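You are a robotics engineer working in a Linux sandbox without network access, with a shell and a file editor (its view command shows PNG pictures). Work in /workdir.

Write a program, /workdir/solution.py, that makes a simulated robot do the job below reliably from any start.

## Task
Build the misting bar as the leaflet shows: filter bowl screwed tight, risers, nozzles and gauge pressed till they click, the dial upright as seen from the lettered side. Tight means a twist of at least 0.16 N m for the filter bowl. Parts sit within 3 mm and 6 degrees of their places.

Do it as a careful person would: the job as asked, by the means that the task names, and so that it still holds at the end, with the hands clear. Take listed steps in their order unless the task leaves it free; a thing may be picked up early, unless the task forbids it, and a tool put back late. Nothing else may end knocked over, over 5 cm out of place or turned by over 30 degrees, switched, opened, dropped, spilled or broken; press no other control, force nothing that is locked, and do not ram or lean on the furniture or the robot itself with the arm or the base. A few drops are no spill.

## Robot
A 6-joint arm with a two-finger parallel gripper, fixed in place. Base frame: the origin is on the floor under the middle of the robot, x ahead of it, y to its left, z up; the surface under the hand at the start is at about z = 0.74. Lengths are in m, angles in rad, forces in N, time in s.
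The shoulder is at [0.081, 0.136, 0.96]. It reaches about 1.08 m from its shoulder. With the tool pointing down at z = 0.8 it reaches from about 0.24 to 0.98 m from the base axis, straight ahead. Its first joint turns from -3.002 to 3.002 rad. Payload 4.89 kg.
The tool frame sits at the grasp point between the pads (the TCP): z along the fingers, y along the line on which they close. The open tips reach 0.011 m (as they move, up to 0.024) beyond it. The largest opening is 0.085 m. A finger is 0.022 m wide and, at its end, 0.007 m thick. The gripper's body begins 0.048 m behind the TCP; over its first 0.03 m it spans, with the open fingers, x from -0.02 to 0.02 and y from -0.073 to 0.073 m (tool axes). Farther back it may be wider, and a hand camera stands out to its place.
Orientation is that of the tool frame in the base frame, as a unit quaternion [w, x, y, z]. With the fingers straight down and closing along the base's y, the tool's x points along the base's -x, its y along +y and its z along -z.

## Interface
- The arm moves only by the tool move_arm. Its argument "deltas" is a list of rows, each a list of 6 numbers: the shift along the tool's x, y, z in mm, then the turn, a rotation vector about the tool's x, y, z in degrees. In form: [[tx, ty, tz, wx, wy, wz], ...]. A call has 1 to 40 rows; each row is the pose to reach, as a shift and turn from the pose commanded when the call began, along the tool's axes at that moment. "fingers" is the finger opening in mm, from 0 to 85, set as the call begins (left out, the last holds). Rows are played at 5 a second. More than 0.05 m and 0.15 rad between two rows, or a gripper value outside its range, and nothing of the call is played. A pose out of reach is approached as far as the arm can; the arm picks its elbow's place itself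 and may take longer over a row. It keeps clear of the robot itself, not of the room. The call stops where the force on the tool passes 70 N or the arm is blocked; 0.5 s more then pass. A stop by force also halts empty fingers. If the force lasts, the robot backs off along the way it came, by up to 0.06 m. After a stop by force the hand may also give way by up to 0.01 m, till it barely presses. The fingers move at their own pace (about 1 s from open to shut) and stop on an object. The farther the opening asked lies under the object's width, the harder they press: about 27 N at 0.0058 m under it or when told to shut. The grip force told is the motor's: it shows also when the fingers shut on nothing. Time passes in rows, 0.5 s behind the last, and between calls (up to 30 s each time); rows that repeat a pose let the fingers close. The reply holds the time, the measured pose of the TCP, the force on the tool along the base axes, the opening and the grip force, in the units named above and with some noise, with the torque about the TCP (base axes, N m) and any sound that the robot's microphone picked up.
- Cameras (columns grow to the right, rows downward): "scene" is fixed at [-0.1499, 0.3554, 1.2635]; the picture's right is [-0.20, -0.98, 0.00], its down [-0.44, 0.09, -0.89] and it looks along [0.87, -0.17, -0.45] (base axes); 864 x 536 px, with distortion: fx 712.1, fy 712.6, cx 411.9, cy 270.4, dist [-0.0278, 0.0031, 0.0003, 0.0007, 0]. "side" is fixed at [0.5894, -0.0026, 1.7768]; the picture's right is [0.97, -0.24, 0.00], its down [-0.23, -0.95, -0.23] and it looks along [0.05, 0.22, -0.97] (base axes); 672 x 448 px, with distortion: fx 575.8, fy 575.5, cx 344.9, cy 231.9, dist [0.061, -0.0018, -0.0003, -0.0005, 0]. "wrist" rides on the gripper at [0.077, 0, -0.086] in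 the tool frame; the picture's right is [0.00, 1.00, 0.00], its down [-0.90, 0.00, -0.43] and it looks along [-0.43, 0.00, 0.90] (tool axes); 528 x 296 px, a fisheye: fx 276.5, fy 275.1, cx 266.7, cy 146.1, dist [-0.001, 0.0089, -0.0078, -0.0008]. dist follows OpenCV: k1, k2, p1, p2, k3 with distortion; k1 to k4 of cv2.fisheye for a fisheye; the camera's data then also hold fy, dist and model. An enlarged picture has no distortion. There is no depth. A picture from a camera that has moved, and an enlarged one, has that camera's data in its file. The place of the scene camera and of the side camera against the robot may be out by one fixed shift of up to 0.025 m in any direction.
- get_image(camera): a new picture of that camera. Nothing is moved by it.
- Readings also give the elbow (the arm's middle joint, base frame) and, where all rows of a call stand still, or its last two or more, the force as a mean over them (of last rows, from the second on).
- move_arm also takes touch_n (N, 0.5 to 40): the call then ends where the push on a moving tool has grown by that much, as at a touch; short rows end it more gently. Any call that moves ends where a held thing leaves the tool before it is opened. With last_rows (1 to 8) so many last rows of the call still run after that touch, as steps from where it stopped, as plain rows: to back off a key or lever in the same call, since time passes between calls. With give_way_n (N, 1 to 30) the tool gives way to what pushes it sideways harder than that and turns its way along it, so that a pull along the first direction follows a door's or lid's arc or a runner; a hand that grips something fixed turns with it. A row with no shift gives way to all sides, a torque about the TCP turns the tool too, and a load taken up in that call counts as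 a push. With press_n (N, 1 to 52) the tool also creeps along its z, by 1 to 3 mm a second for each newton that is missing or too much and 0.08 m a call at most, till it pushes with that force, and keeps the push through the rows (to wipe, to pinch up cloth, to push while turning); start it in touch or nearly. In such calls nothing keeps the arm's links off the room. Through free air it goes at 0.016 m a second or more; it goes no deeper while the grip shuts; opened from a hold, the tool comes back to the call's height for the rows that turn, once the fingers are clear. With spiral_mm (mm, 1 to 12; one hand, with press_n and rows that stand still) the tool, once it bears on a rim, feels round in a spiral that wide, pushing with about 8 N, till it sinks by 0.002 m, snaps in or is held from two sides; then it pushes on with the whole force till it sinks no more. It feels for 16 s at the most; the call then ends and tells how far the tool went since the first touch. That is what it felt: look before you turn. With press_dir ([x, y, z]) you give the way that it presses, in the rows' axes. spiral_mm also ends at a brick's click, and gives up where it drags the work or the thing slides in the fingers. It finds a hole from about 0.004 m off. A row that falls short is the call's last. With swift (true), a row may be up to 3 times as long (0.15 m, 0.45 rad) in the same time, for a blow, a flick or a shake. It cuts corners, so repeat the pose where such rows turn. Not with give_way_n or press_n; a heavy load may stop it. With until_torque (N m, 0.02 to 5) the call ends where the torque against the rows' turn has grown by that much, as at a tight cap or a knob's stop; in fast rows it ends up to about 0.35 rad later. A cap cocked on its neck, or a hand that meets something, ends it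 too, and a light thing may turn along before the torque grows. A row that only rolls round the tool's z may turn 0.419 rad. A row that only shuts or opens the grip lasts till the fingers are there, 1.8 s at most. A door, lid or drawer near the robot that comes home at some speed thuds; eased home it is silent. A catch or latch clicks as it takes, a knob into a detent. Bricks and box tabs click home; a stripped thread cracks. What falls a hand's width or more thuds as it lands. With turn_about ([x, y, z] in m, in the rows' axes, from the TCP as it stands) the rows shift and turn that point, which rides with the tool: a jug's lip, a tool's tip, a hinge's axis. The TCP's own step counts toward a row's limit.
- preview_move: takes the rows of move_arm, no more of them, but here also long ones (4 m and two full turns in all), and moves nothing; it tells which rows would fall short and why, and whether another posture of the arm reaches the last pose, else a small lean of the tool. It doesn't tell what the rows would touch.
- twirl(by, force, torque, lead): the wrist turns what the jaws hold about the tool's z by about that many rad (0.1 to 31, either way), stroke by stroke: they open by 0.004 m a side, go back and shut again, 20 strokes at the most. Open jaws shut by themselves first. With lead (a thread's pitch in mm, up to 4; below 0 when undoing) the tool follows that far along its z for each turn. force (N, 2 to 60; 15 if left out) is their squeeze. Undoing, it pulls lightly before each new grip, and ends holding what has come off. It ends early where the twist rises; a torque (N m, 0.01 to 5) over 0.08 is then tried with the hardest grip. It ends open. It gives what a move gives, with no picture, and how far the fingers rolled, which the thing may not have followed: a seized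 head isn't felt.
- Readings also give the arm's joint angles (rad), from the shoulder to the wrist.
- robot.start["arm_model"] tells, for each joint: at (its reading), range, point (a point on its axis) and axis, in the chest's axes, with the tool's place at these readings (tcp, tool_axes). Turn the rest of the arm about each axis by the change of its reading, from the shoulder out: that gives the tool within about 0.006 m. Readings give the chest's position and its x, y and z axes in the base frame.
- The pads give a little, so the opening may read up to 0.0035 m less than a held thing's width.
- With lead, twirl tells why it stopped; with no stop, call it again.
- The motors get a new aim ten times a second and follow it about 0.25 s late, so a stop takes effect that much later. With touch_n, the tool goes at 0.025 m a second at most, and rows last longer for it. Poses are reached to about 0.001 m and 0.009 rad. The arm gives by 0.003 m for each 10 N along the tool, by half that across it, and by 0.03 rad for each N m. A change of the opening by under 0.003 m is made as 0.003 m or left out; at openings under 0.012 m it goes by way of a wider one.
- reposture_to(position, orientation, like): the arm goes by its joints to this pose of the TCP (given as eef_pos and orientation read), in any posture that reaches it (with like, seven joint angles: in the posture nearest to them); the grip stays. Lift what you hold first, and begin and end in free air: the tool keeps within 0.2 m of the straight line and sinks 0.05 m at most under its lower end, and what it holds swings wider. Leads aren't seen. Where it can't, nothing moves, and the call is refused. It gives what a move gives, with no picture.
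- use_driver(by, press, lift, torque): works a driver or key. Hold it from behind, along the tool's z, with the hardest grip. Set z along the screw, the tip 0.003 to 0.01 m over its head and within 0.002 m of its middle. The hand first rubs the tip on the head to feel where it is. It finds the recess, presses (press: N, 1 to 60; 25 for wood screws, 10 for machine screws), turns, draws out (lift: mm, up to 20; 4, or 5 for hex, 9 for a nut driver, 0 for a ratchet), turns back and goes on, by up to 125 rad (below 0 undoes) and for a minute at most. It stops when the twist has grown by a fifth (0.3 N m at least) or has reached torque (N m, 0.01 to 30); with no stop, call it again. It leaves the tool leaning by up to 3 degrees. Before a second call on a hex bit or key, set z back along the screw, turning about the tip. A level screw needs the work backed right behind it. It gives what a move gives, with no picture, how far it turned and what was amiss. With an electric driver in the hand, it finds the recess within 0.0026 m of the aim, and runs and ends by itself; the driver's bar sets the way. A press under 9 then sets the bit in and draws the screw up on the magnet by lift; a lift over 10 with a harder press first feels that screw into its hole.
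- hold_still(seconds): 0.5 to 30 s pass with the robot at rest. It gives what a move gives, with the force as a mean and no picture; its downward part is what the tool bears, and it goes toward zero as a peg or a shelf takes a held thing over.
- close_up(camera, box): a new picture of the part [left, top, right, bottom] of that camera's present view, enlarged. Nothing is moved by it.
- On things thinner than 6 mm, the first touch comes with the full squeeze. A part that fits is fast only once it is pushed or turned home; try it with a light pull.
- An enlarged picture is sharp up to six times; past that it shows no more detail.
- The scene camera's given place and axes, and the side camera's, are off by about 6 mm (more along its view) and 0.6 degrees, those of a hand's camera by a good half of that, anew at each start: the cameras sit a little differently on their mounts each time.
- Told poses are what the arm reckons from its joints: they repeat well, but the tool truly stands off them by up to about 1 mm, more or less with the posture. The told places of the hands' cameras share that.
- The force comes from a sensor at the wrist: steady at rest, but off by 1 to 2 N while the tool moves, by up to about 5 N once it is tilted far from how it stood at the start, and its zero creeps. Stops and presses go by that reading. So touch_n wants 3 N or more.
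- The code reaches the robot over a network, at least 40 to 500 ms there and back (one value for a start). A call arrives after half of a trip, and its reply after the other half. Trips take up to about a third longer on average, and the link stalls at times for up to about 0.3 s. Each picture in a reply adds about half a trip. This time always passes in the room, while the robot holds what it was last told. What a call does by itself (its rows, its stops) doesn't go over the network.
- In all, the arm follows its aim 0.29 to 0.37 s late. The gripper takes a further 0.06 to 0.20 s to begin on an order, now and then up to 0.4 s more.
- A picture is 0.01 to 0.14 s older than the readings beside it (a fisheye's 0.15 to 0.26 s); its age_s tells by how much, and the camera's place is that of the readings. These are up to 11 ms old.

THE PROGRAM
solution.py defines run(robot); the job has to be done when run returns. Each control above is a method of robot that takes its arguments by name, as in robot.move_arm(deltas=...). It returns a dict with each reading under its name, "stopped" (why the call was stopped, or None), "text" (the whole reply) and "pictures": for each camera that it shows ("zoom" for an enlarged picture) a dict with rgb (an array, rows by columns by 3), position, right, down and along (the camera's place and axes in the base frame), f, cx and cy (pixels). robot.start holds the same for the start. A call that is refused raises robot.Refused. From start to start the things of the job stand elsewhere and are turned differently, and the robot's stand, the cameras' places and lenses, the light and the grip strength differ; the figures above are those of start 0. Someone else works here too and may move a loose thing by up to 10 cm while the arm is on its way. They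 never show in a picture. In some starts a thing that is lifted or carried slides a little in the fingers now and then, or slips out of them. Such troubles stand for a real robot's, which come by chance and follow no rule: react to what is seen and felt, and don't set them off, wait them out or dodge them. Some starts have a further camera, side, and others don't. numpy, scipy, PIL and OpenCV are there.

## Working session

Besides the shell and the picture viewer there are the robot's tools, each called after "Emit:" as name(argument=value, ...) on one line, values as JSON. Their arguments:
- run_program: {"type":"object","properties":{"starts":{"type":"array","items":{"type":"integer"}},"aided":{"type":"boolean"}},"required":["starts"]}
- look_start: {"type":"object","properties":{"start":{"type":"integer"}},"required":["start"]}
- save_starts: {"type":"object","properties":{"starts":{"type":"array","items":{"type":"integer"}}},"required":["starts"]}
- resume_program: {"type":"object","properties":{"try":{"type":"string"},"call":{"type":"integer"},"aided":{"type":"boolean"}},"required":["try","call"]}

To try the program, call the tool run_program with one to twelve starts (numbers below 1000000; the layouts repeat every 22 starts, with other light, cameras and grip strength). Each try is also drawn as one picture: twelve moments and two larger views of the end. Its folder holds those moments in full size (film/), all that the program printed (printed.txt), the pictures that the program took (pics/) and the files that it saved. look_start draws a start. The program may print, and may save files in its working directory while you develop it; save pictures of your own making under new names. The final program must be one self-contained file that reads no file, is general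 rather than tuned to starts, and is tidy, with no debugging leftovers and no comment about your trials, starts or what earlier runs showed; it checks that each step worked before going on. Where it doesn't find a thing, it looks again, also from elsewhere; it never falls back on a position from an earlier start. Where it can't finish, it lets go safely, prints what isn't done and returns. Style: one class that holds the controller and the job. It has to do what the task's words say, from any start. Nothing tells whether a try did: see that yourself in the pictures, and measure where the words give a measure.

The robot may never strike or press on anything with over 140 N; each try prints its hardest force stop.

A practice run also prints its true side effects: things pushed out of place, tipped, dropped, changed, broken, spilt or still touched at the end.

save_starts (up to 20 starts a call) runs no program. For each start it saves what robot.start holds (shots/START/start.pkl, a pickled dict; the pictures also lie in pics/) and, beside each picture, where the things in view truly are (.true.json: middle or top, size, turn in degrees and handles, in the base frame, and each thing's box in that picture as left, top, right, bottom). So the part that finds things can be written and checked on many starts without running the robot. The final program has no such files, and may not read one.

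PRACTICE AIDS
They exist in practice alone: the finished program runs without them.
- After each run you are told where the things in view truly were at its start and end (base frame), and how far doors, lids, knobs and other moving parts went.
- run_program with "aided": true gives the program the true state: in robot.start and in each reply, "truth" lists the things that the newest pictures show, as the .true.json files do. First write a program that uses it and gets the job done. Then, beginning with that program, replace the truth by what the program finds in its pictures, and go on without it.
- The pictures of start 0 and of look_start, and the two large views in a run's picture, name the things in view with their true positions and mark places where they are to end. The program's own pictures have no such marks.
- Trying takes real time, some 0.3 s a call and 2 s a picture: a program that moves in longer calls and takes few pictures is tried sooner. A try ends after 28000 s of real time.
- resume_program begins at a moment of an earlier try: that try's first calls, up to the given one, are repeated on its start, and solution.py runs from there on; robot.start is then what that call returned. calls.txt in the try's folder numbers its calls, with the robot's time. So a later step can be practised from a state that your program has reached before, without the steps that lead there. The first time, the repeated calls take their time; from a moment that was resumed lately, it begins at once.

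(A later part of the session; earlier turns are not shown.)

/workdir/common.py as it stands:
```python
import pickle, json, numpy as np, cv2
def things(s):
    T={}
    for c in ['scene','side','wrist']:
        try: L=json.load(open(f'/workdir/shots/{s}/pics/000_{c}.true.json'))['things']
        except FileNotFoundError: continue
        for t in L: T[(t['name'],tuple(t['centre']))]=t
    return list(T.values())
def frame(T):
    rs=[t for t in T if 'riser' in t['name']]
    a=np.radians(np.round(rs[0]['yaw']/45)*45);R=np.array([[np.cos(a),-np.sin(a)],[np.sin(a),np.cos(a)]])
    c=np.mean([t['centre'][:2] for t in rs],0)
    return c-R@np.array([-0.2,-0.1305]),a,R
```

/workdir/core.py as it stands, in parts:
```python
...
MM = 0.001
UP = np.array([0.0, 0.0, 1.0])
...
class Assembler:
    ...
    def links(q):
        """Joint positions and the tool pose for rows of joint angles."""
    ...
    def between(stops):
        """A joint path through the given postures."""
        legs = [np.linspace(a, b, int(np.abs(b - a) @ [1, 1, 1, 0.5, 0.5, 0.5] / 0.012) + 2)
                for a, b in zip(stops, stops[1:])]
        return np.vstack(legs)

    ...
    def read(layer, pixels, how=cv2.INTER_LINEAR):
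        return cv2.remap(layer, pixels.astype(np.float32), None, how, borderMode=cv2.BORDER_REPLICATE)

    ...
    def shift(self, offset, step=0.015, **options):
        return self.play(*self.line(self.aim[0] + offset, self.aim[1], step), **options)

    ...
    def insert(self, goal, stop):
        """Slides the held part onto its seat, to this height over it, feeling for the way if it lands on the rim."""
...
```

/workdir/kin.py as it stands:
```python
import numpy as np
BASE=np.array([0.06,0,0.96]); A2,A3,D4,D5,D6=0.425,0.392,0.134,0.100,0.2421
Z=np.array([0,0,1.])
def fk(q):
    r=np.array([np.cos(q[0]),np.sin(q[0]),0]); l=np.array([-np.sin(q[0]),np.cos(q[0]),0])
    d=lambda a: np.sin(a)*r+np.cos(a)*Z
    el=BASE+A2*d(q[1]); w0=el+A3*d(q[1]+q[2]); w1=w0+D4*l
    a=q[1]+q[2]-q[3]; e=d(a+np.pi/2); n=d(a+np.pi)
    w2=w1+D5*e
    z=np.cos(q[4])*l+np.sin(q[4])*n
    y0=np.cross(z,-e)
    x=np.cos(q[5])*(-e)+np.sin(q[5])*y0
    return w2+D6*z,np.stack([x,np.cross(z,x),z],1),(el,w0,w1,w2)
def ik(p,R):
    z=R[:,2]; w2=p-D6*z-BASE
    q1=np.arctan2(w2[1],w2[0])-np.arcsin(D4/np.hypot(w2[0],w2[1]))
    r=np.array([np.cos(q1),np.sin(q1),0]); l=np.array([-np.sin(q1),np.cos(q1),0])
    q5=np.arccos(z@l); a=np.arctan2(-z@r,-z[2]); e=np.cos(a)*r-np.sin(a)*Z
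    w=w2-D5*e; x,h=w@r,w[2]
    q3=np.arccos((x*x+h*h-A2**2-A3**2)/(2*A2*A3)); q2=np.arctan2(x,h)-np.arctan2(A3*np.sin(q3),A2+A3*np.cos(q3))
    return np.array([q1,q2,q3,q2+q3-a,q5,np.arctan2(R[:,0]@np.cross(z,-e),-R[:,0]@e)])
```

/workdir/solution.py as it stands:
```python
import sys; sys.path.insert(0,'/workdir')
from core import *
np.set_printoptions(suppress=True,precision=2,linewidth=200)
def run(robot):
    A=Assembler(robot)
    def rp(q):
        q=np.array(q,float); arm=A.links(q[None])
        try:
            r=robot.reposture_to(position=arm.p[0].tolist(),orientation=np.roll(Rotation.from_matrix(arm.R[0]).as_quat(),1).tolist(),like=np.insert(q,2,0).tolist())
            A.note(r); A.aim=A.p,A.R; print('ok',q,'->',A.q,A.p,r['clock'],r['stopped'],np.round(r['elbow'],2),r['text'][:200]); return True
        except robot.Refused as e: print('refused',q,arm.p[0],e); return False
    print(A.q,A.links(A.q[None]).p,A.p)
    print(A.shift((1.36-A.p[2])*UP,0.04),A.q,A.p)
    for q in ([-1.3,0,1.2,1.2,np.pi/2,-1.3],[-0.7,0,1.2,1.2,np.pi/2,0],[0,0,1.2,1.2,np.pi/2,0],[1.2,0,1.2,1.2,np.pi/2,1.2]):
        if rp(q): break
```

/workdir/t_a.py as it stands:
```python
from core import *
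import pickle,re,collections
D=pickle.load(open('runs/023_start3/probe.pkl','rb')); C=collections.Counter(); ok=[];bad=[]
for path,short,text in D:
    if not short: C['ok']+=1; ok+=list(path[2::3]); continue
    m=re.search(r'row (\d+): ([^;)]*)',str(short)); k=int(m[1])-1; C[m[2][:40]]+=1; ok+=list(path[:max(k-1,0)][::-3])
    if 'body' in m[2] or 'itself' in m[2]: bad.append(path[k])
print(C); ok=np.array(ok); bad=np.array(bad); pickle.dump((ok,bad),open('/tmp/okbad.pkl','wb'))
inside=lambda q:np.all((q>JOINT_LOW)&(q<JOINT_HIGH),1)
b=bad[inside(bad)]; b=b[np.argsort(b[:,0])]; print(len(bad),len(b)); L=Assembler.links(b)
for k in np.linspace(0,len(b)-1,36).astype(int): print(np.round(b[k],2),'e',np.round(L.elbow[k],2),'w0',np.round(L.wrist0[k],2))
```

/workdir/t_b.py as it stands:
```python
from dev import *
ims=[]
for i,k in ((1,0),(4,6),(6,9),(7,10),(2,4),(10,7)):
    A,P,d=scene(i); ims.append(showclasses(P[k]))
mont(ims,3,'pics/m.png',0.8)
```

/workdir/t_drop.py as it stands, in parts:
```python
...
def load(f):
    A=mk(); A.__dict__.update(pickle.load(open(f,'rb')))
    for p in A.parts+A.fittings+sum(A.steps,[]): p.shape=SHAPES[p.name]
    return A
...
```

Emit:
run_program(starts=[307], aided=true)

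```text
start 307: the program ran to its end; ended at 3 s after 5 calls; force stops 0; side effects: none; picture: runs/034_start307/film.png
truly, at the start (base frame, m): nozzle strainer middle [0.165, -0.479, 0.752], turned 162.0 degrees; nozzle strainer middle [0.528, -0.218, 0.752], turned -48.0 degrees; nozzle strainer middle [0.245, -0.476, 0.752], turned -75.0 degrees; nozzle strainer middle [0.218, -0.829, 0.752], turned 96.0 degrees; filter cartridge middle [0.3, -0.372, 0.763], turned -15.0 degrees; blue riser middle [0.419, -0.359, 0.799], turned -135.0 degrees; blue mist nozzle middle [0.538, -0.352, 0.751], turned -67.0 degrees; red riser middle [0.492, -0.286, 0.784], turned -135.0 degrees; red mist nozzle middle [0.359, -0.484, 0.751], turned 119.0 degrees; green riser middle [0.455, -0.322, 0.807], turned -135.0 degrees; green mist nozzle middle [0.493, -0.632, 0.751], turned 1.0 degrees; yellow riser middle [0.382, -0.396, 0.792], turned -135.0 degrees; yellow mist nozzle middle [0.572, -0.39, 0.751], turned -48.0 degrees; pressure gauge middle [0.573, -0.535, 0.761], turned -1.0 degrees; filter bowl middle [0.18, -0.75, 0.762], turned 110.0 degrees
truly, at the end (base frame, m): nozzle strainer middle [0.165, -0.479, 0.752], turned 162.0 degrees; nozzle strainer middle [0.528, -0.218, 0.752], turned -48.0 degrees; nozzle strainer middle [0.245, -0.476, 0.752], turned -75.0 degrees; nozzle strainer middle [0.218, -0.829, 0.752], turned 96.0 degrees; filter cartridge middle [0.3, -0.372, 0.763], turned -15.0 degrees; blue riser middle [0.419, -0.359, 0.799], turned -135.0 degrees; blue mist nozzle middle [0.538, -0.352, 0.751], turned -67.0 degrees; red riser middle [0.492, -0.286, 0.784], turned -135.0 degrees; red mist nozzle middle [0.359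, -0.484, 0.751], turned 119.0 degrees; green riser middle [0.455, -0.322, 0.807], turned -135.0 degrees; green mist nozzle middle [0.493, -0.632, 0.751], turned 1.0 degrees; yellow riser middle [0.382, -0.396, 0.792], turned -135.0 degrees; yellow mist nozzle middle [0.572, -0.39, 0.751], turned -48.0 degrees; pressure gauge middle [0.573, -0.535, 0.761], turned -1.0 degrees; filter bowl middle [0.18, -0.75, 0.762], turned 110.0 degrees
[ 1.67 -1.59  1.46 -0.13  1.57  1.67] [[-0.04 -0.39  1.1 ]] [-0.04 -0.39  1.1 ]
True [ 1.67 -0.84  0.43 -0.41  1.57  1.67] [-0.04 -0.39  1.36]
refused [-1.3   0.    1.2   1.2   1.57 -1.3 ] [ 0.31 -0.41  1.28] it found no way there; nothing moved
refused [-0.7   0.    1.2   1.2   1.57  0.  ] [ 0.5  -0.2   1.28] it found no way there; nothing moved
refused [0.   0.   1.2  1.2  1.57 0.  ] [0.53 0.13 1.28] it found no way there; nothing moved
refused [1.2  0.   1.2  1.2  1.57 1.2 ] [0.1  0.48 1.28] it found no way there; nothing moved
```

```bash
cd /workdir && python3 - <<'E'
s=open('solution.py').read()
a=s.index("    for q in ([-1.3")
s=s[:a]+'''    q0=A.q
    for goal in ([1.67,0.1,1.0,1.1,np.pi/2,1.67],[0.8,0.0,1.0,1.0,np.pi/2,0.8],[0,0.0,1.0,1.0,np.pi/2,0],[-1.3,0.0,1.0,1.0,np.pi/2,0]):
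        q0=A.q
        for t in np.linspace(0,1,5)[1:]:
            rp(q0+t*(np.array(goal)-q0))
'''
open('solution.py','w').write(s.replace(",r['text'][:200]",""))
E
```

```text
(no output)
```

Emit:
run_program(starts=[307], aided=true)

```text
start 307: the program ran to its end; ended at 6 s after 17 calls; force stops 0; side effects: none; picture: runs/035_start307/film.png
truly, at the start (base frame, m): nozzle strainer middle [0.165, -0.479, 0.752], turned 162.0 degrees; nozzle strainer middle [0.528, -0.218, 0.752], turned -48.0 degrees; nozzle strainer middle [0.245, -0.476, 0.752], turned -75.0 degrees; nozzle strainer middle [0.218, -0.829, 0.752], turned 96.0 degrees; filter cartridge middle [0.3, -0.372, 0.763], turned -15.0 degrees; blue riser middle [0.419, -0.359, 0.799], turned -135.0 degrees; blue mist nozzle middle [0.538, -0.352, 0.751], turned -67.0 degrees; red riser middle [0.492, -0.286, 0.784], turned -135.0 degrees; red mist nozzle middle [0.359, -0.484, 0.751], turned 119.0 degrees; green riser middle [0.455, -0.322, 0.807], turned -135.0 degrees; green mist nozzle middle [0.493, -0.632, 0.751], turned 1.0 degrees; yellow riser middle [0.382, -0.396, 0.792], turned -135.0 degrees; yellow mist nozzle middle [0.572, -0.39, 0.751], turned -48.0 degrees; pressure gauge middle [0.573, -0.535, 0.761], turned -1.0 degrees; filter bowl middle [0.18, -0.75, 0.762], turned 110.0 degrees
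truly, at the end (base frame, m): nozzle strainer middle [0.165, -0.479, 0.752], turned 162.0 degrees; nozzle strainer middle [0.528, -0.218, 0.752], turned -48.0 degrees; nozzle strainer middle [0.245, -0.476, 0.752], turned -75.0 degrees; nozzle strainer middle [0.218, -0.829, 0.752], turned 96.0 degrees; filter cartridge middle [0.3, -0.372, 0.763], turned -15.0 degrees; blue riser middle [0.419, -0.359, 0.799], turned -135.0 degrees; blue mist nozzle middle [0.538, -0.352, 0.751], turned -67.0 degrees; red riser middle [0.492, -0.286, 0.784], turned -135.0 degrees; red mist nozzle middle [0.359, -0.484, 0.751], turned 119.0 degrees; green riser middle [0.455, -0.322, 0.807], turned -135.0 degrees; green mist nozzle middle [0.493, -0.632, 0.751], turned 1.0 degrees; yellow riser middle [0.382, -0.396, 0.792], turned -135.0 degrees; yellow mist nozzle middle [0.572, -0.39, 0.751], turned -48.0 degrees; pressure gauge middle [0.573, -0.535, 0.761], turned -1.0 degrees; filter bowl middle [0.18, -0.75, 0.762], turned 110.0 degrees
[ 1.67 -1.59  1.46 -0.13  1.57  1.67] [[-0.04 -0.39  1.1 ]] [-0.04 -0.39  1.1 ]
True [ 1.67 -0.84  0.43 -0.41  1.57  1.67] [-0.04 -0.39  1.36]
refused [ 1.67 -0.61  0.57 -0.03  1.57  1.67] [-0.06 -0.17  1.46] it found no way there; nothing moved
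refused [ 1.67 -0.37  0.71  0.35  1.57  1.67] [-0.08  0.06  1.48] it found no way there; nothing moved
refused [ 1.67 -0.14  0.86  0.72  1.57  1.67] [-0.1   0.29  1.43] it found no way there; nothing moved
refused [1.67 0.1  1.   1.1  1.57 1.67] [-0.12  0.48  1.32] it found no way there; nothing moved
refused [ 1.45 -0.63  0.57 -0.06  1.57  1.45] [-0.09 -0.16  1.45] it found no way there; nothing moved
refused [ 1.23 -0.42  0.71  0.3   1.57  1.24] [-0.05  0.08  1.48] it found no way there; nothing moved
refused [ 1.02 -0.21  0.86  0.65  1.57  1.02] [0.08 0.28 1.45] it found no way there; nothing moved
refused [0.8  0.   1.   1.   1.57 0.8 ] [0.26 0.4  1.35] it found no way there; nothing moved
refused [ 1.25 -0.63  0.57 -0.06  1.57  1.25] [-0.12 -0.12  1.45] it found no way there; nothing moved
refused [ 0.83 -0.42  0.71  0.3   1.57  0.84] [-0.01  0.12  1.48] it found no way there; nothing moved
refused [ 0.42 -0.21  0.86  0.65  1.57  0.42] [0.23 0.22 1.45] it found no way there; nothing moved
refused [0.   0.   1.   1.   1.57 0.  ] [0.49 0.13 1.35] it found no way there; nothing moved
refused [ 0.93 -0.63  0.57 -0.06  1.57  1.25] [-0.15 -0.06  1.45] it found no way there; nothing moved
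refused [ 0.19 -0.42  0.71  0.3   1.57  0.84] [0.07 0.14 1.48] it found no way there; nothing moved
refused [-0.56 -0.21  0.86  0.65  1.57  0.42] [ 0.34 -0.02  1.45] it found no way there; nothing moved
refused [-1.3   0.    1.    1.    1.57  0.  ] [ 0.3  -0.38  1.35] it found no way there; nothing moved
```

```bash
cd /workdir && python3 -c "
import cv2,numpy as np,json
a=cv2.imread('shots/307/pics/000_side.png'); b=cv2.imread('shots/307/pics/000_scene.png'); c=cv2.imread('start0/pics/000_side.png'); d=cv2.imread('shots/1101/pics/000_side.png')
I=[cv2.resize(x,(672,448)) for x in (a,b,c,d)]
cv2.imwrite('pics/m.png',np.vstack([np.hstack(I[:2]),np.hstack(I[2:])]))
for n in ('side','scene'): j=json.load(open(f'shots/307/pics/000_{n}.json')); print(n,j['position'],j['along'])
"; ls *.py | tr '\n' ' '
```

```text
side [0.2224, -0.1626, 1.7302] [0.0408, -0.3694, -0.9284]
scene [0.357, 0.379, 1.1315] [-0.0972, -0.949, -0.2999]
base.py common.py core.py core_v1.py core_v2.py core_v3.py core_v4.py core_v5.py core_v6.py core_v7.py data.py dev.py devlog.py e1.py e2.py e3.py ed.py edit1.py edit2.py kin.py mont.py new_tail.py solution.py t_a.py t_b.py t_block.py t_cal.py t_col.py t_col2.py t_det.py t_drop.py t_find.py t_grip.py t_noz.py t_plan.py t_prof.py t_q.py t_reg.py t_roll.py t_seat.py t_study.py t_v.py vis0.py 
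```

View /workdir/pics/m.png

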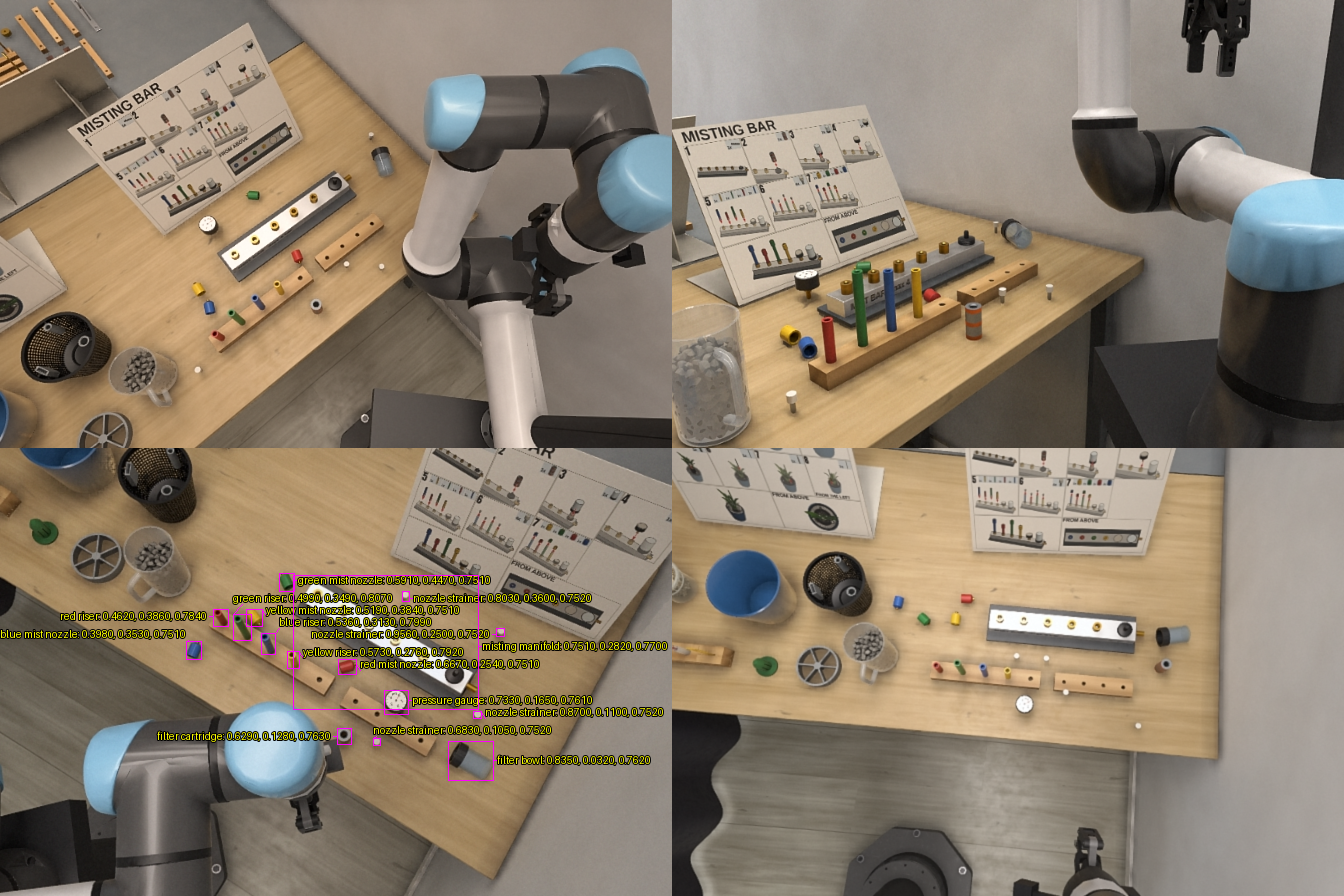

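```bash
cd /workdir && python3 - <<'E'
s=open('solution.py').read()
a=s.index("    print(A.shift(")
s=s[:a]+'''    def tr(q):
        import io,contextlib
        b=io.StringIO()
        with contextlib.redirect_stdout(b): ok=rp(q)
        return ok and np.abs(A.q-q).max()<0.05
    for rise in (0,0.2):
        if rise: A.shift(rise*UP,0.04)
        q0=A.q; out=[]
        for j,d in ((0,0.2),(0,-0.2),(1,0.2),(2,-0.2),(3,0.3),(4,0.3),(5,-0.3)):
            q=q0.copy(); q[j]+=d; ok=tr(q); out.append((j,d,bool(ok)))
            if ok: tr(q0)
        print(q0,out)
    for name,d in (('pan',[0.2,0,0,0,0,0]),('pitch',[0,0,0,0.3,0,0]),('lift',[0,0.15,0,0,0,0])):
        for k in range(6):
            if not tr(A.q+d): break
        print(name,A.q,A.p)
'''
open('solution.py','w').write(s)
E
grep -n -i "body\|mast\|column" kin.py base.py t_a.py t_b.py common.py | head
```

```text
t_a.py:7:    if 'body' in m[2] or 'itself' in m[2]: bad.append(path[k])
```

Emit:
run_program(starts=[307], aided=true)

```text
start 307: the program ran to its end; ended at 29 s after 28 calls; force stops 0; side effects: none; picture: runs/036_start307/film.png
truly, at the start (base frame, m): nozzle strainer middle [0.165, -0.479, 0.752], turned 162.0 degrees; nozzle strainer middle [0.528, -0.218, 0.752], turned -48.0 degrees; nozzle strainer middle [0.245, -0.476, 0.752], turned -75.0 degrees; nozzle strainer middle [0.218, -0.829, 0.752], turned 96.0 degrees; filter cartridge middle [0.3, -0.372, 0.763], turned -15.0 degrees; blue riser middle [0.419, -0.359, 0.799], turned -135.0 degrees; blue mist nozzle middle [0.538, -0.352, 0.751], turned -67.0 degrees; red riser middle [0.492, -0.286, 0.784], turned -135.0 degrees; red mist nozzle middle [0.359, -0.484, 0.751], turned 119.0 degrees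; green riser middle [0.455, -0.322, 0.807], turned -135.0 degrees; green mist nozzle middle [0.493, -0.632, 0.751], turned 1.0 degrees; yellow riser middle [0.382, -0.396, 0.792], turned -135.0 degrees; yellow mist nozzle middle [0.572, -0.39, 0.751], turned -48.0 degrees; pressure gauge middle [0.573, -0.535, 0.761], turned -1.0 degrees; filter bowl middle [0.18, -0.75, 0.762], turned 110.0 degrees
truly, at the end (base frame, m): nozzle strainer middle [0.165, -0.479, 0.752], turned 162.0 degrees; nozzle strainer middle [0.528, -0.218, 0.752], turned -48.0 degrees; nozzle strainer middle [0.245, -0.476, 0.752], turned -75.0 degrees; nozzle strainer middle [0.218, -0.829, 0.752], turned 96.0 degrees; filter cartridge middle [0.3, -0.372, 0.763], turned -15.0 degrees; blue riser middle [0.419, -0.359, 0.799], turned -135.0 degrees; blue mist nozzle middle [0.538, -0.352, 0.751], turned -67.0 degrees; red riser middle [0.492, -0.286, 0.784], turned -135.0 degrees; red mist nozzle middle [0.359, -0.484, 0.751], turned 119.0 degrees; green riser middle [0.455, -0.322, 0.807], turned -135.0 degrees; green mist nozzle middle [0.493, -0.632, 0.751], turned 1.0 degrees; yellow riser middle [0.382, -0.396, 0.792], turned -135.0 degrees; yellow mist nozzle middle [0.572, -0.39, 0.751], turned -48.0 degrees; pressure gauge middle [0.573, -0.535, 0.761], turned -1.0 degrees; filter bowl middle [0.18, -0.75, 0.762], turned 110.0 degrees
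[ 1.67 -1.59  1.46 -0.13  1.57  1.67] [[-0.04 -0.39  1.1 ]] [-0.04 -0.39  1.1 ]
[ 1.67 -1.59  1.46 -0.13  1.57  1.67] [(0, 0.2, False), (0, -0.2, False), (1, 0.2, True), (2, -0.2, True), (3, 0.3, True), (4, 0.3, True), (5, -0.3, True)]
[ 1.67 -1.08  0.82 -0.25  1.57  1.67] [(0, 0.2, False), (0, -0.2, False), (1, 0.2, False), (2, -0.2, True), (3, 0.3, True), (4, 0.3, True), (5, -0.3, True)]
pan [ 1.67 -1.08  0.82 -0.25  1.58  1.67] [-0.04 -0.39  1.3 ]
pitch [ 1.67 -1.08  0.82  0.04  1.57  1.67] [-0.04 -0.32  1.34]
lift [ 1.67 -1.08  0.82  0.04  1.57  1.67] [-0.04 -0.32  1.34]
```

```bash
cd /workdir && cat t_a.py | head -20; cat > solution.py <<'E'
import sys,re; sys.path.insert(0,'/workdir')
from core import *
np.set_printoptions(suppress=True,precision=2,linewidth=200)
def run(robot):
    A=Assembler(robot)
    def pv(*stops):
        path=A.between([A.q]+[np.array(s,float) for s in stops]); path=path[np.linspace(0,len(path)-1,31).astype(int)[1:]]; arm=A.links(path)
        d=np.hstack([(arm.p-A.p)@A.R/MM,Rotation.from_matrix(A.R.T@arm.R).as_rotvec(degrees=True)])
        try: t=robot.preview_move(deltas=d.tolist())['text']
        except robot.Refused as e: t='REF '+str(e)
        m=re.search(r'row (\d+)',t)
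        print(np.array(stops[-1]),path[int(m[1])-1] if m else '',t[:170].replace('\n',' '))
    h=np.pi/2
    pv([2.9,-1.59,1.46,-0.13,h,1.67]); pv([0.5,-1.59,1.46,-0.13,h,1.67])
    pv([1.67,0,1.46,1.46,h,1.67]); pv([1.67,-1.59,1.46,-0.13,h,0],[1.67,0,1.46,1.46,h,0])
    pv([1.67,-1.0,0.6,-0.4,h,1.67],[2.9,-1.0,0.6,-0.4,h,1.67])
    pv([1.67,-1.0,0.6,0.8,h,1.67],[1.67,0,0.6,1.8,h,1.67])
    pv([1.67,-1.0,0.6,0.8,h,1.67],[2.3,-1,0.6,0.8,h,1.67],[2.3,0,0.6,1.8,h,1.67])
    pv([1.67,-1.0,0.6,-0.4,h,1.67],[1.67,-1.0,0.6,-0.4,2.4,1.67],[1.67,0,0.9,0.9,2.4,1.67])
E
```

```text
from core import *
import pickle,re,collections
D=pickle.load(open('runs/023_start3/probe.pkl','rb')); C=collections.Counter(); ok=[];bad=[]
for path,short,text in D:
    if not short: C['ok']+=1; ok+=list(path[2::3]); continue
    m=re.search(r'row (\d+): ([^;)]*)',str(short)); k=int(m[1])-1; C[m[2][:40]]+=1; ok+=list(path[:max(k-1,0)][::-3])
    if 'body' in m[2] or 'itself' in m[2]: bad.append(path[k])
print(C); ok=np.array(ok); bad=np.array(bad); pickle.dump((ok,bad),open('/tmp/okbad.pkl','wb'))
inside=lambda q:np.all((q>JOINT_LOW)&(q<JOINT_HIGH),1)
b=bad[inside(bad)]; b=b[np.argsort(b[:,0])]; print(len(bad),len(b)); L=Assembler.links(b)
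for k in np.linspace(0,len(b)-1,36).astype(int): print(np.round(b[k],2),'e',np.round(L.elbow[k],2),'w0',np.round(L.wrist0[k],2))
```

Emit:
run_program(starts=[307], aided=true)

```text
start 307: the program ran to its end; ended at 2 s after 8 calls; force stops 0; side effects: none; picture: runs/037_start307/film.png
truly, at the start (base frame, m): nozzle strainer middle [0.165, -0.479, 0.752], turned 162.0 degrees; nozzle strainer middle [0.528, -0.218, 0.752], turned -48.0 degrees; nozzle strainer middle [0.245, -0.476, 0.752], turned -75.0 degrees; nozzle strainer middle [0.218, -0.829, 0.752], turned 96.0 degrees; filter cartridge middle [0.3, -0.372, 0.763], turned -15.0 degrees; blue riser middle [0.419, -0.359, 0.799], turned -135.0 degrees; blue mist nozzle middle [0.538, -0.352, 0.751], turned -67.0 degrees; red riser middle [0.492, -0.286, 0.784], turned -135.0 degrees; red mist nozzle middle [0.359, -0.484, 0.751], turned 119.0 degrees; green riser middle [0.455, -0.322, 0.807], turned -135.0 degrees; green mist nozzle middle [0.493, -0.632, 0.751], turned 1.0 degrees; yellow riser middle [0.382, -0.396, 0.792], turned -135.0 degrees; yellow mist nozzle middle [0.572, -0.39, 0.751], turned -48.0 degrees; pressure gauge middle [0.573, -0.535, 0.761], turned -1.0 degrees; filter bowl middle [0.18, -0.75, 0.762], turned 110.0 degrees
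truly, at the end (base frame, m): nozzle strainer middle [0.165, -0.479, 0.752], turned 162.0 degrees; nozzle strainer middle [0.528, -0.218, 0.752], turned -48.0 degrees; nozzle strainer middle [0.245, -0.476, 0.752], turned -75.0 degrees; nozzle strainer middle [0.218, -0.829, 0.752], turned 96.0 degrees; filter cartridge middle [0.3, -0.372, 0.763], turned -15.0 degrees; blue riser middle [0.419, -0.359, 0.799], turned -135.0 degrees; blue mist nozzle middle [0.538, -0.352, 0.751], turned -67.0 degrees; red riser middle [0.492, -0.286, 0.784], turned -135.0 degrees; red mist nozzle middle [0.359, -0.484, 0.751], turned 119.0 degrees; green riser middle [0.455, -0.322, 0.807], turned -135.0 degrees; green mist nozzle middle [0.493, -0.632, 0.751], turned 1.0 degrees; yellow riser middle [0.382, -0.396, 0.792], turned -135.0 degrees; yellow mist nozzle middle [0.572, -0.39, 0.751], turned -48.0 degrees; pressure gauge middle [0.573, -0.535, 0.761], turned -1.0 degrees; filter bowl middle [0.18, -0.75, 0.762], turned 110.0 degrees
[ 2.9  -1.59  1.46 -0.13  1.57  1.67] [ 1.79 -1.59  1.46 -0.13  1.57  1.67] would fall short: row 3, 4, 5, 6, 7, 8, 9, 10, 11, 12, 13, 14, 15, 16, 17, 18, 19, 20, 21, 22, 23, 24, 25, 26, 27, 28, 29, 30 (row 3: the arm would meet the robot's body;
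[ 0.5  -1.59  1.46 -0.13  1.57  1.67] [ 1.63 -1.59  1.46 -0.13  1.57  1.67] would fall short: row 1, 2, 3, 4, 5, 6, 7, 8, 9, 10, 11, 12, 13, 14, 15, 16, 17, 18, 19, 20, 21, 22, 23, 24, 25, 26, 27, 28, 29, 30 (row 1: the arm would meet the robot's
[1.67 0.   1.46 1.46 1.57 1.67] [ 1.67 -1.33  1.46  0.14  1.57  1.67] would fall short: row 5, 6, 7, 8, 9, 10, 11, 12, 13, 14, 15, 16, 17, 18, 19, 20, 21, 22, 23, 24, 25, 26, 27, 28, 29, 30 (row 5: the arm would meet the robot's body; short
[1.67 0.   1.46 1.46 1.57 0.  ] [ 1.67 -1.3   1.46  0.16  1.57  0.  ] would fall short: row 12, 13, 14, 15, 16, 17, 18, 19, 20, 21, 22, 23, 24, 25, 26, 27, 28, 29, 30 (row 12: the arm would meet the robot's body; short by 0.031 m and 0.0 ra
[ 2.9  -1.    0.6  -0.4   1.57  1.67] [ 1.86 -1.    0.6  -0.4   1.57  1.67] would fall short: row 19, 20, 21, 22, 23, 24, 25, 26, 27, 28, 29, 30 (row 19: the arm would meet the robot's body; short by 0.035 m and 0.087 rad; another posture of the 
[1.67 0.   0.6  1.8  1.57 1.67] [ 1.67 -1.14  0.8   0.59  1.57  1.67] would fall short: row 13, 14, 15, 16, 17, 18, 19, 20, 21, 22, 23, 24, 25, 26, 27, 28, 29, 30 (row 13: the arm would meet the robot's body; short by 0.029 m and 0.07 rad; 
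[2.3  0.   0.6  1.8  1.57 1.67] [ 1.67 -1.13  0.79  0.59  1.57  1.67] would fall short: row 11, 12, 13, 14, 15, 16, 17, 18, 19, 20, 21, 22, 23, 24, 25, 26, 27, 28, 29, 30 (row 11: the arm would meet the robot's body; short by 0.033 m and 0.
[1.67 0.   0.9  0.9  2.4  1.67] [ 1.67 -1.    0.6  -0.4   2.07  1.67] would fall short: row 14, 15, 16, 17, 18, 19, 20, 21, 22, 23, 24, 25, 26, 27, 28, 29, 30 (row 14: the arm would meet the robot's body; short by 0.029 m and 0.122 rad; ano
```

```bash
cd /workdir && python3 t_a.py | tail -37 | awk 'NR%2==1' | cut -c1-130; python3 -c "
import cv2,numpy as np,glob,json
L=[]
for f in glob.glob('shots/*/pics/000_s*.json'):
    if 'true' in f: continue
    j=json.load(open(f)); p=np.array(j['position']); d=np.array([-0.1,0,1.2])-p; c=d@j['along']/np.linalg.norm(d); L.append((c,f))
L.sort(reverse=True); print(L[:4])
I=[cv2.resize(cv2.imread(f[:-4]+'png'),(600,400)) for c,f in L[:4]]
cv2.imwrite('pics/m.png',np.vstack([np.hstack(I[:2]),np.hstack(I[2:])]))"
```

```text
200 9
[ 0.95 -0.29  2.38  2.5   0.82 -1.53] e [-0.01 -0.1   1.37] w0 [0.19 0.18 1.17]
[ 0.95 -0.29  2.38  2.5   0.82 -1.53] e [-0.01 -0.1   1.37] w0 [0.19 0.18 1.17]
[ 1.27 -0.29  2.04  1.94  1.    0.16] e [ 0.02 -0.12  1.37] w0 [0.14 0.25 1.3 ]
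[ 1.27 -0.29  2.04  1.94  1.    0.16] e [ 0.02 -0.12  1.37] w0 [0.14 0.25 1.3 ]
[ 1.35 -0.26  1.96  1.95  1.92 -1.34] e [ 0.04 -0.11  1.37] w0 [0.12 0.27 1.32]
[ 1.35 -0.26  1.96  1.95  1.92 -1.34] e [ 0.04 -0.11  1.37] w0 [0.12 0.27 1.32]
[ 1.35 -0.26  1.96  1.95  1.92 -1.34] e [ 0.04 -0.11  1.37] w0 [0.12 0.27 1.32]
[1.72 0.52 1.63 3.35 2.41 2.75] e [0.03 0.21 1.33] w0 [-0.02  0.53  1.11]
[1.72 0.52 1.63 3.35 2.41 2.75] e [0.03 0.21 1.33] w0 [-0.02  0.53  1.11]
[ 1.74 -0.12  2.47  2.4   0.59  2.82] e [ 0.07 -0.05  1.38] w0 [0.02 0.22 1.11]
[ 1.74 -0.12  2.47  2.4   0.59  2.82] e [ 0.07 -0.05  1.38] w0 [0.02 0.22 1.11]
[ 1.9  -0.06  2.11  2.56  1.   -0.03] e [ 0.07 -0.03  1.38] w0 [-0.04  0.3   1.2 ]
[ 1.9  -0.06  2.11  2.56  1.   -0.03] e [ 0.07 -0.03  1.38] w0 [-0.04  0.3   1.2 ]
[ 1.94 -0.05  2.1   2.29  1.61 -1.21] e [ 0.07 -0.02  1.38] w0 [-0.06  0.3   1.2 ]
[ 1.94 -0.05  2.1   2.29  1.61 -1.21] e [ 0.07 -0.02  1.38] w0 [-0.06  0.3   1.2 ]
[ 1.95 -0.04  2.03  2.48  1.24 -2.48] e [ 0.07 -0.01  1.38] w0 [-0.07  0.32  1.22]
[ 1.95 -0.04  2.03  2.48  1.24 -2.48] e [ 0.07 -0.01  1.38] w0 [-0.07  0.32  1.22]
[ 1.96 -0.03  1.93  2.14  1.39 -0.1 ] e [ 0.07 -0.01  1.38] w0 [-0.08  0.33  1.26]
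[(np.float64(0.8407651879329944), 'shots/1067/pics/000_scene.json'), (np.float64(0.8377462000092054), 'shots/1209/pics/000_side.json'), (np.float64(0.8353306038624217), 'shots/1113/pics/000_scene.json'), (np.float64(0.8321680488405715), 'shots/1059/pics/000_side.json')]
```

View /workdir/pics/m.png

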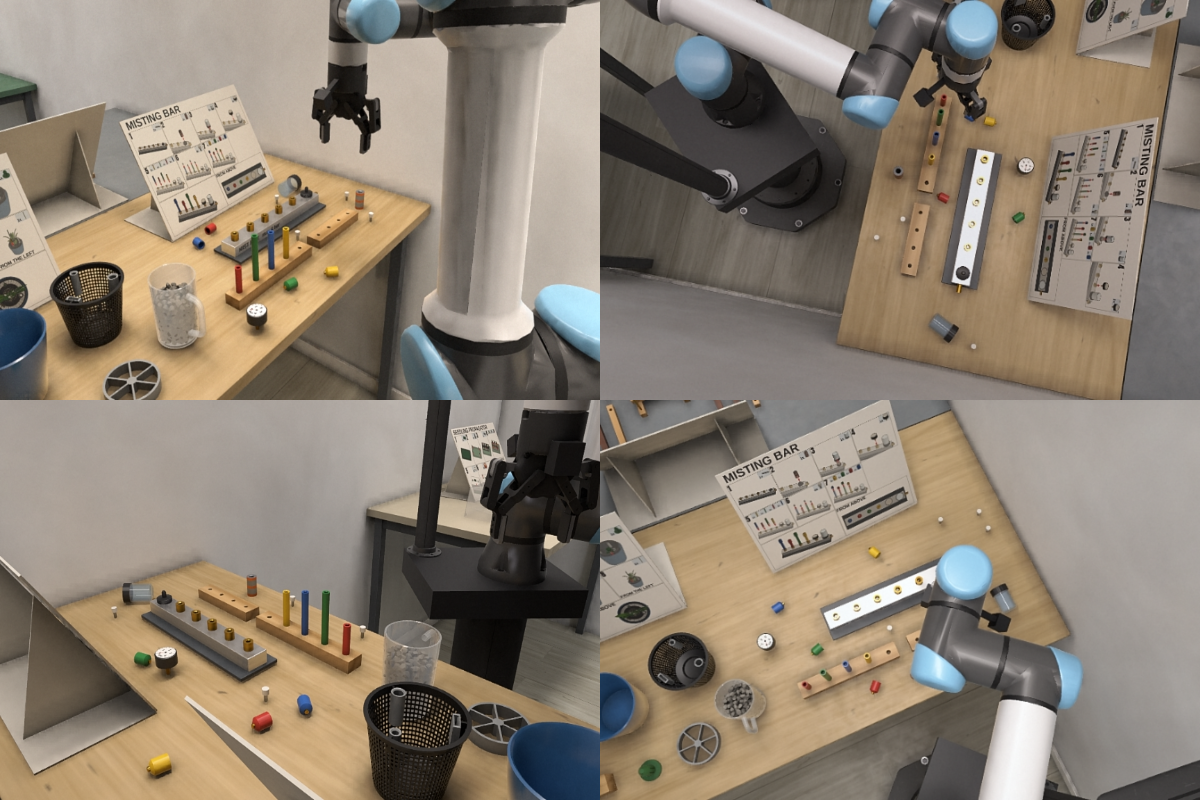

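```bash
cd /workdir; ls; wc -l core.py; cat solution.py | head -50
```

```text
__pycache__
base.py
common.py
core.py
core_v1.py
core_v2.py
core_v3.py
core_v4.py
core_v5.py
core_v6.py
core_v7.py
data.py
dev.py
devlog.py
e1.py
e2.py
e3.py
ed.py
edit1.py
edit2.py
kin.py
lg.sh
mont.py
new_tail.py
pics
reg.pkl
runs
shots
show.sh
sm.sh
solution.py
start0
t_a.py
t_b.py
t_block.py
t_cal.py
t_col.py
t_col2.py
t_det.py
t_drop.py
t_find.py
t_grip.py
t_noz.py
t_plan.py
t_prof.py
t_q.py
t_reg.py
t_roll.py
t_seat.py
t_study.py
t_v.py
vis0.py
1711 core.py
import sys,re; sys.path.insert(0,'/workdir')
from core import *
np.set_printoptions(suppress=True,precision=2,linewidth=200)
def run(robot):
    A=Assembler(robot)
    def pv(*stops):
        path=A.between([A.q]+[np.array(s,float) for s in stops]); path=path[np.linspace(0,len(path)-1,31).astype(int)[1:]]; arm=A.links(path)
        d=np.hstack([(arm.p-A.p)@A.R/MM,Rotation.from_matrix(A.R.T@arm.R).as_rotvec(degrees=True)])
        try: t=robot.preview_move(deltas=d.tolist())['text']
        except robot.Refused as e: t='REF '+str(e)
        m=re.search(r'row (\d+)',t)
        print(np.array(stops[-1]),path[int(m[1])-1] if m else '',t[:170].replace('\n',' '))
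    h=np.pi/2
    pv([2.9,-1.59,1.46,-0.13,h,1.67]); pv([0.5,-1.59,1.46,-0.13,h,1.67])
    pv([1.67,0,1.46,1.46,h,1.67]); pv([1.67,-1.59,1.46,-0.13,h,0],[1.67,0,1.46,1.46,h,0])
    pv([1.67,-1.0,0.6,-0.4,h,1.67],[2.9,-1.0,0.6,-0.4,h,1.67])
    pv([1.67,-1.0,0.6,0.8,h,1.67],[1.67,0,0.6,1.8,h,1.67])
    pv([1.67,-1.0,0.6,0.8,h,1.67],[2.3,-1,0.6,0.8,h,1.67],[2.3,0,0.6,1.8,h,1.67])
    pv([1.67,-1.0,0.6,-0.4,h,1.67],[1.67,-1.0,0.6,-0.4,2.4,1.67],[1.67,0,0.9,0.9,2.4,1.67])
```

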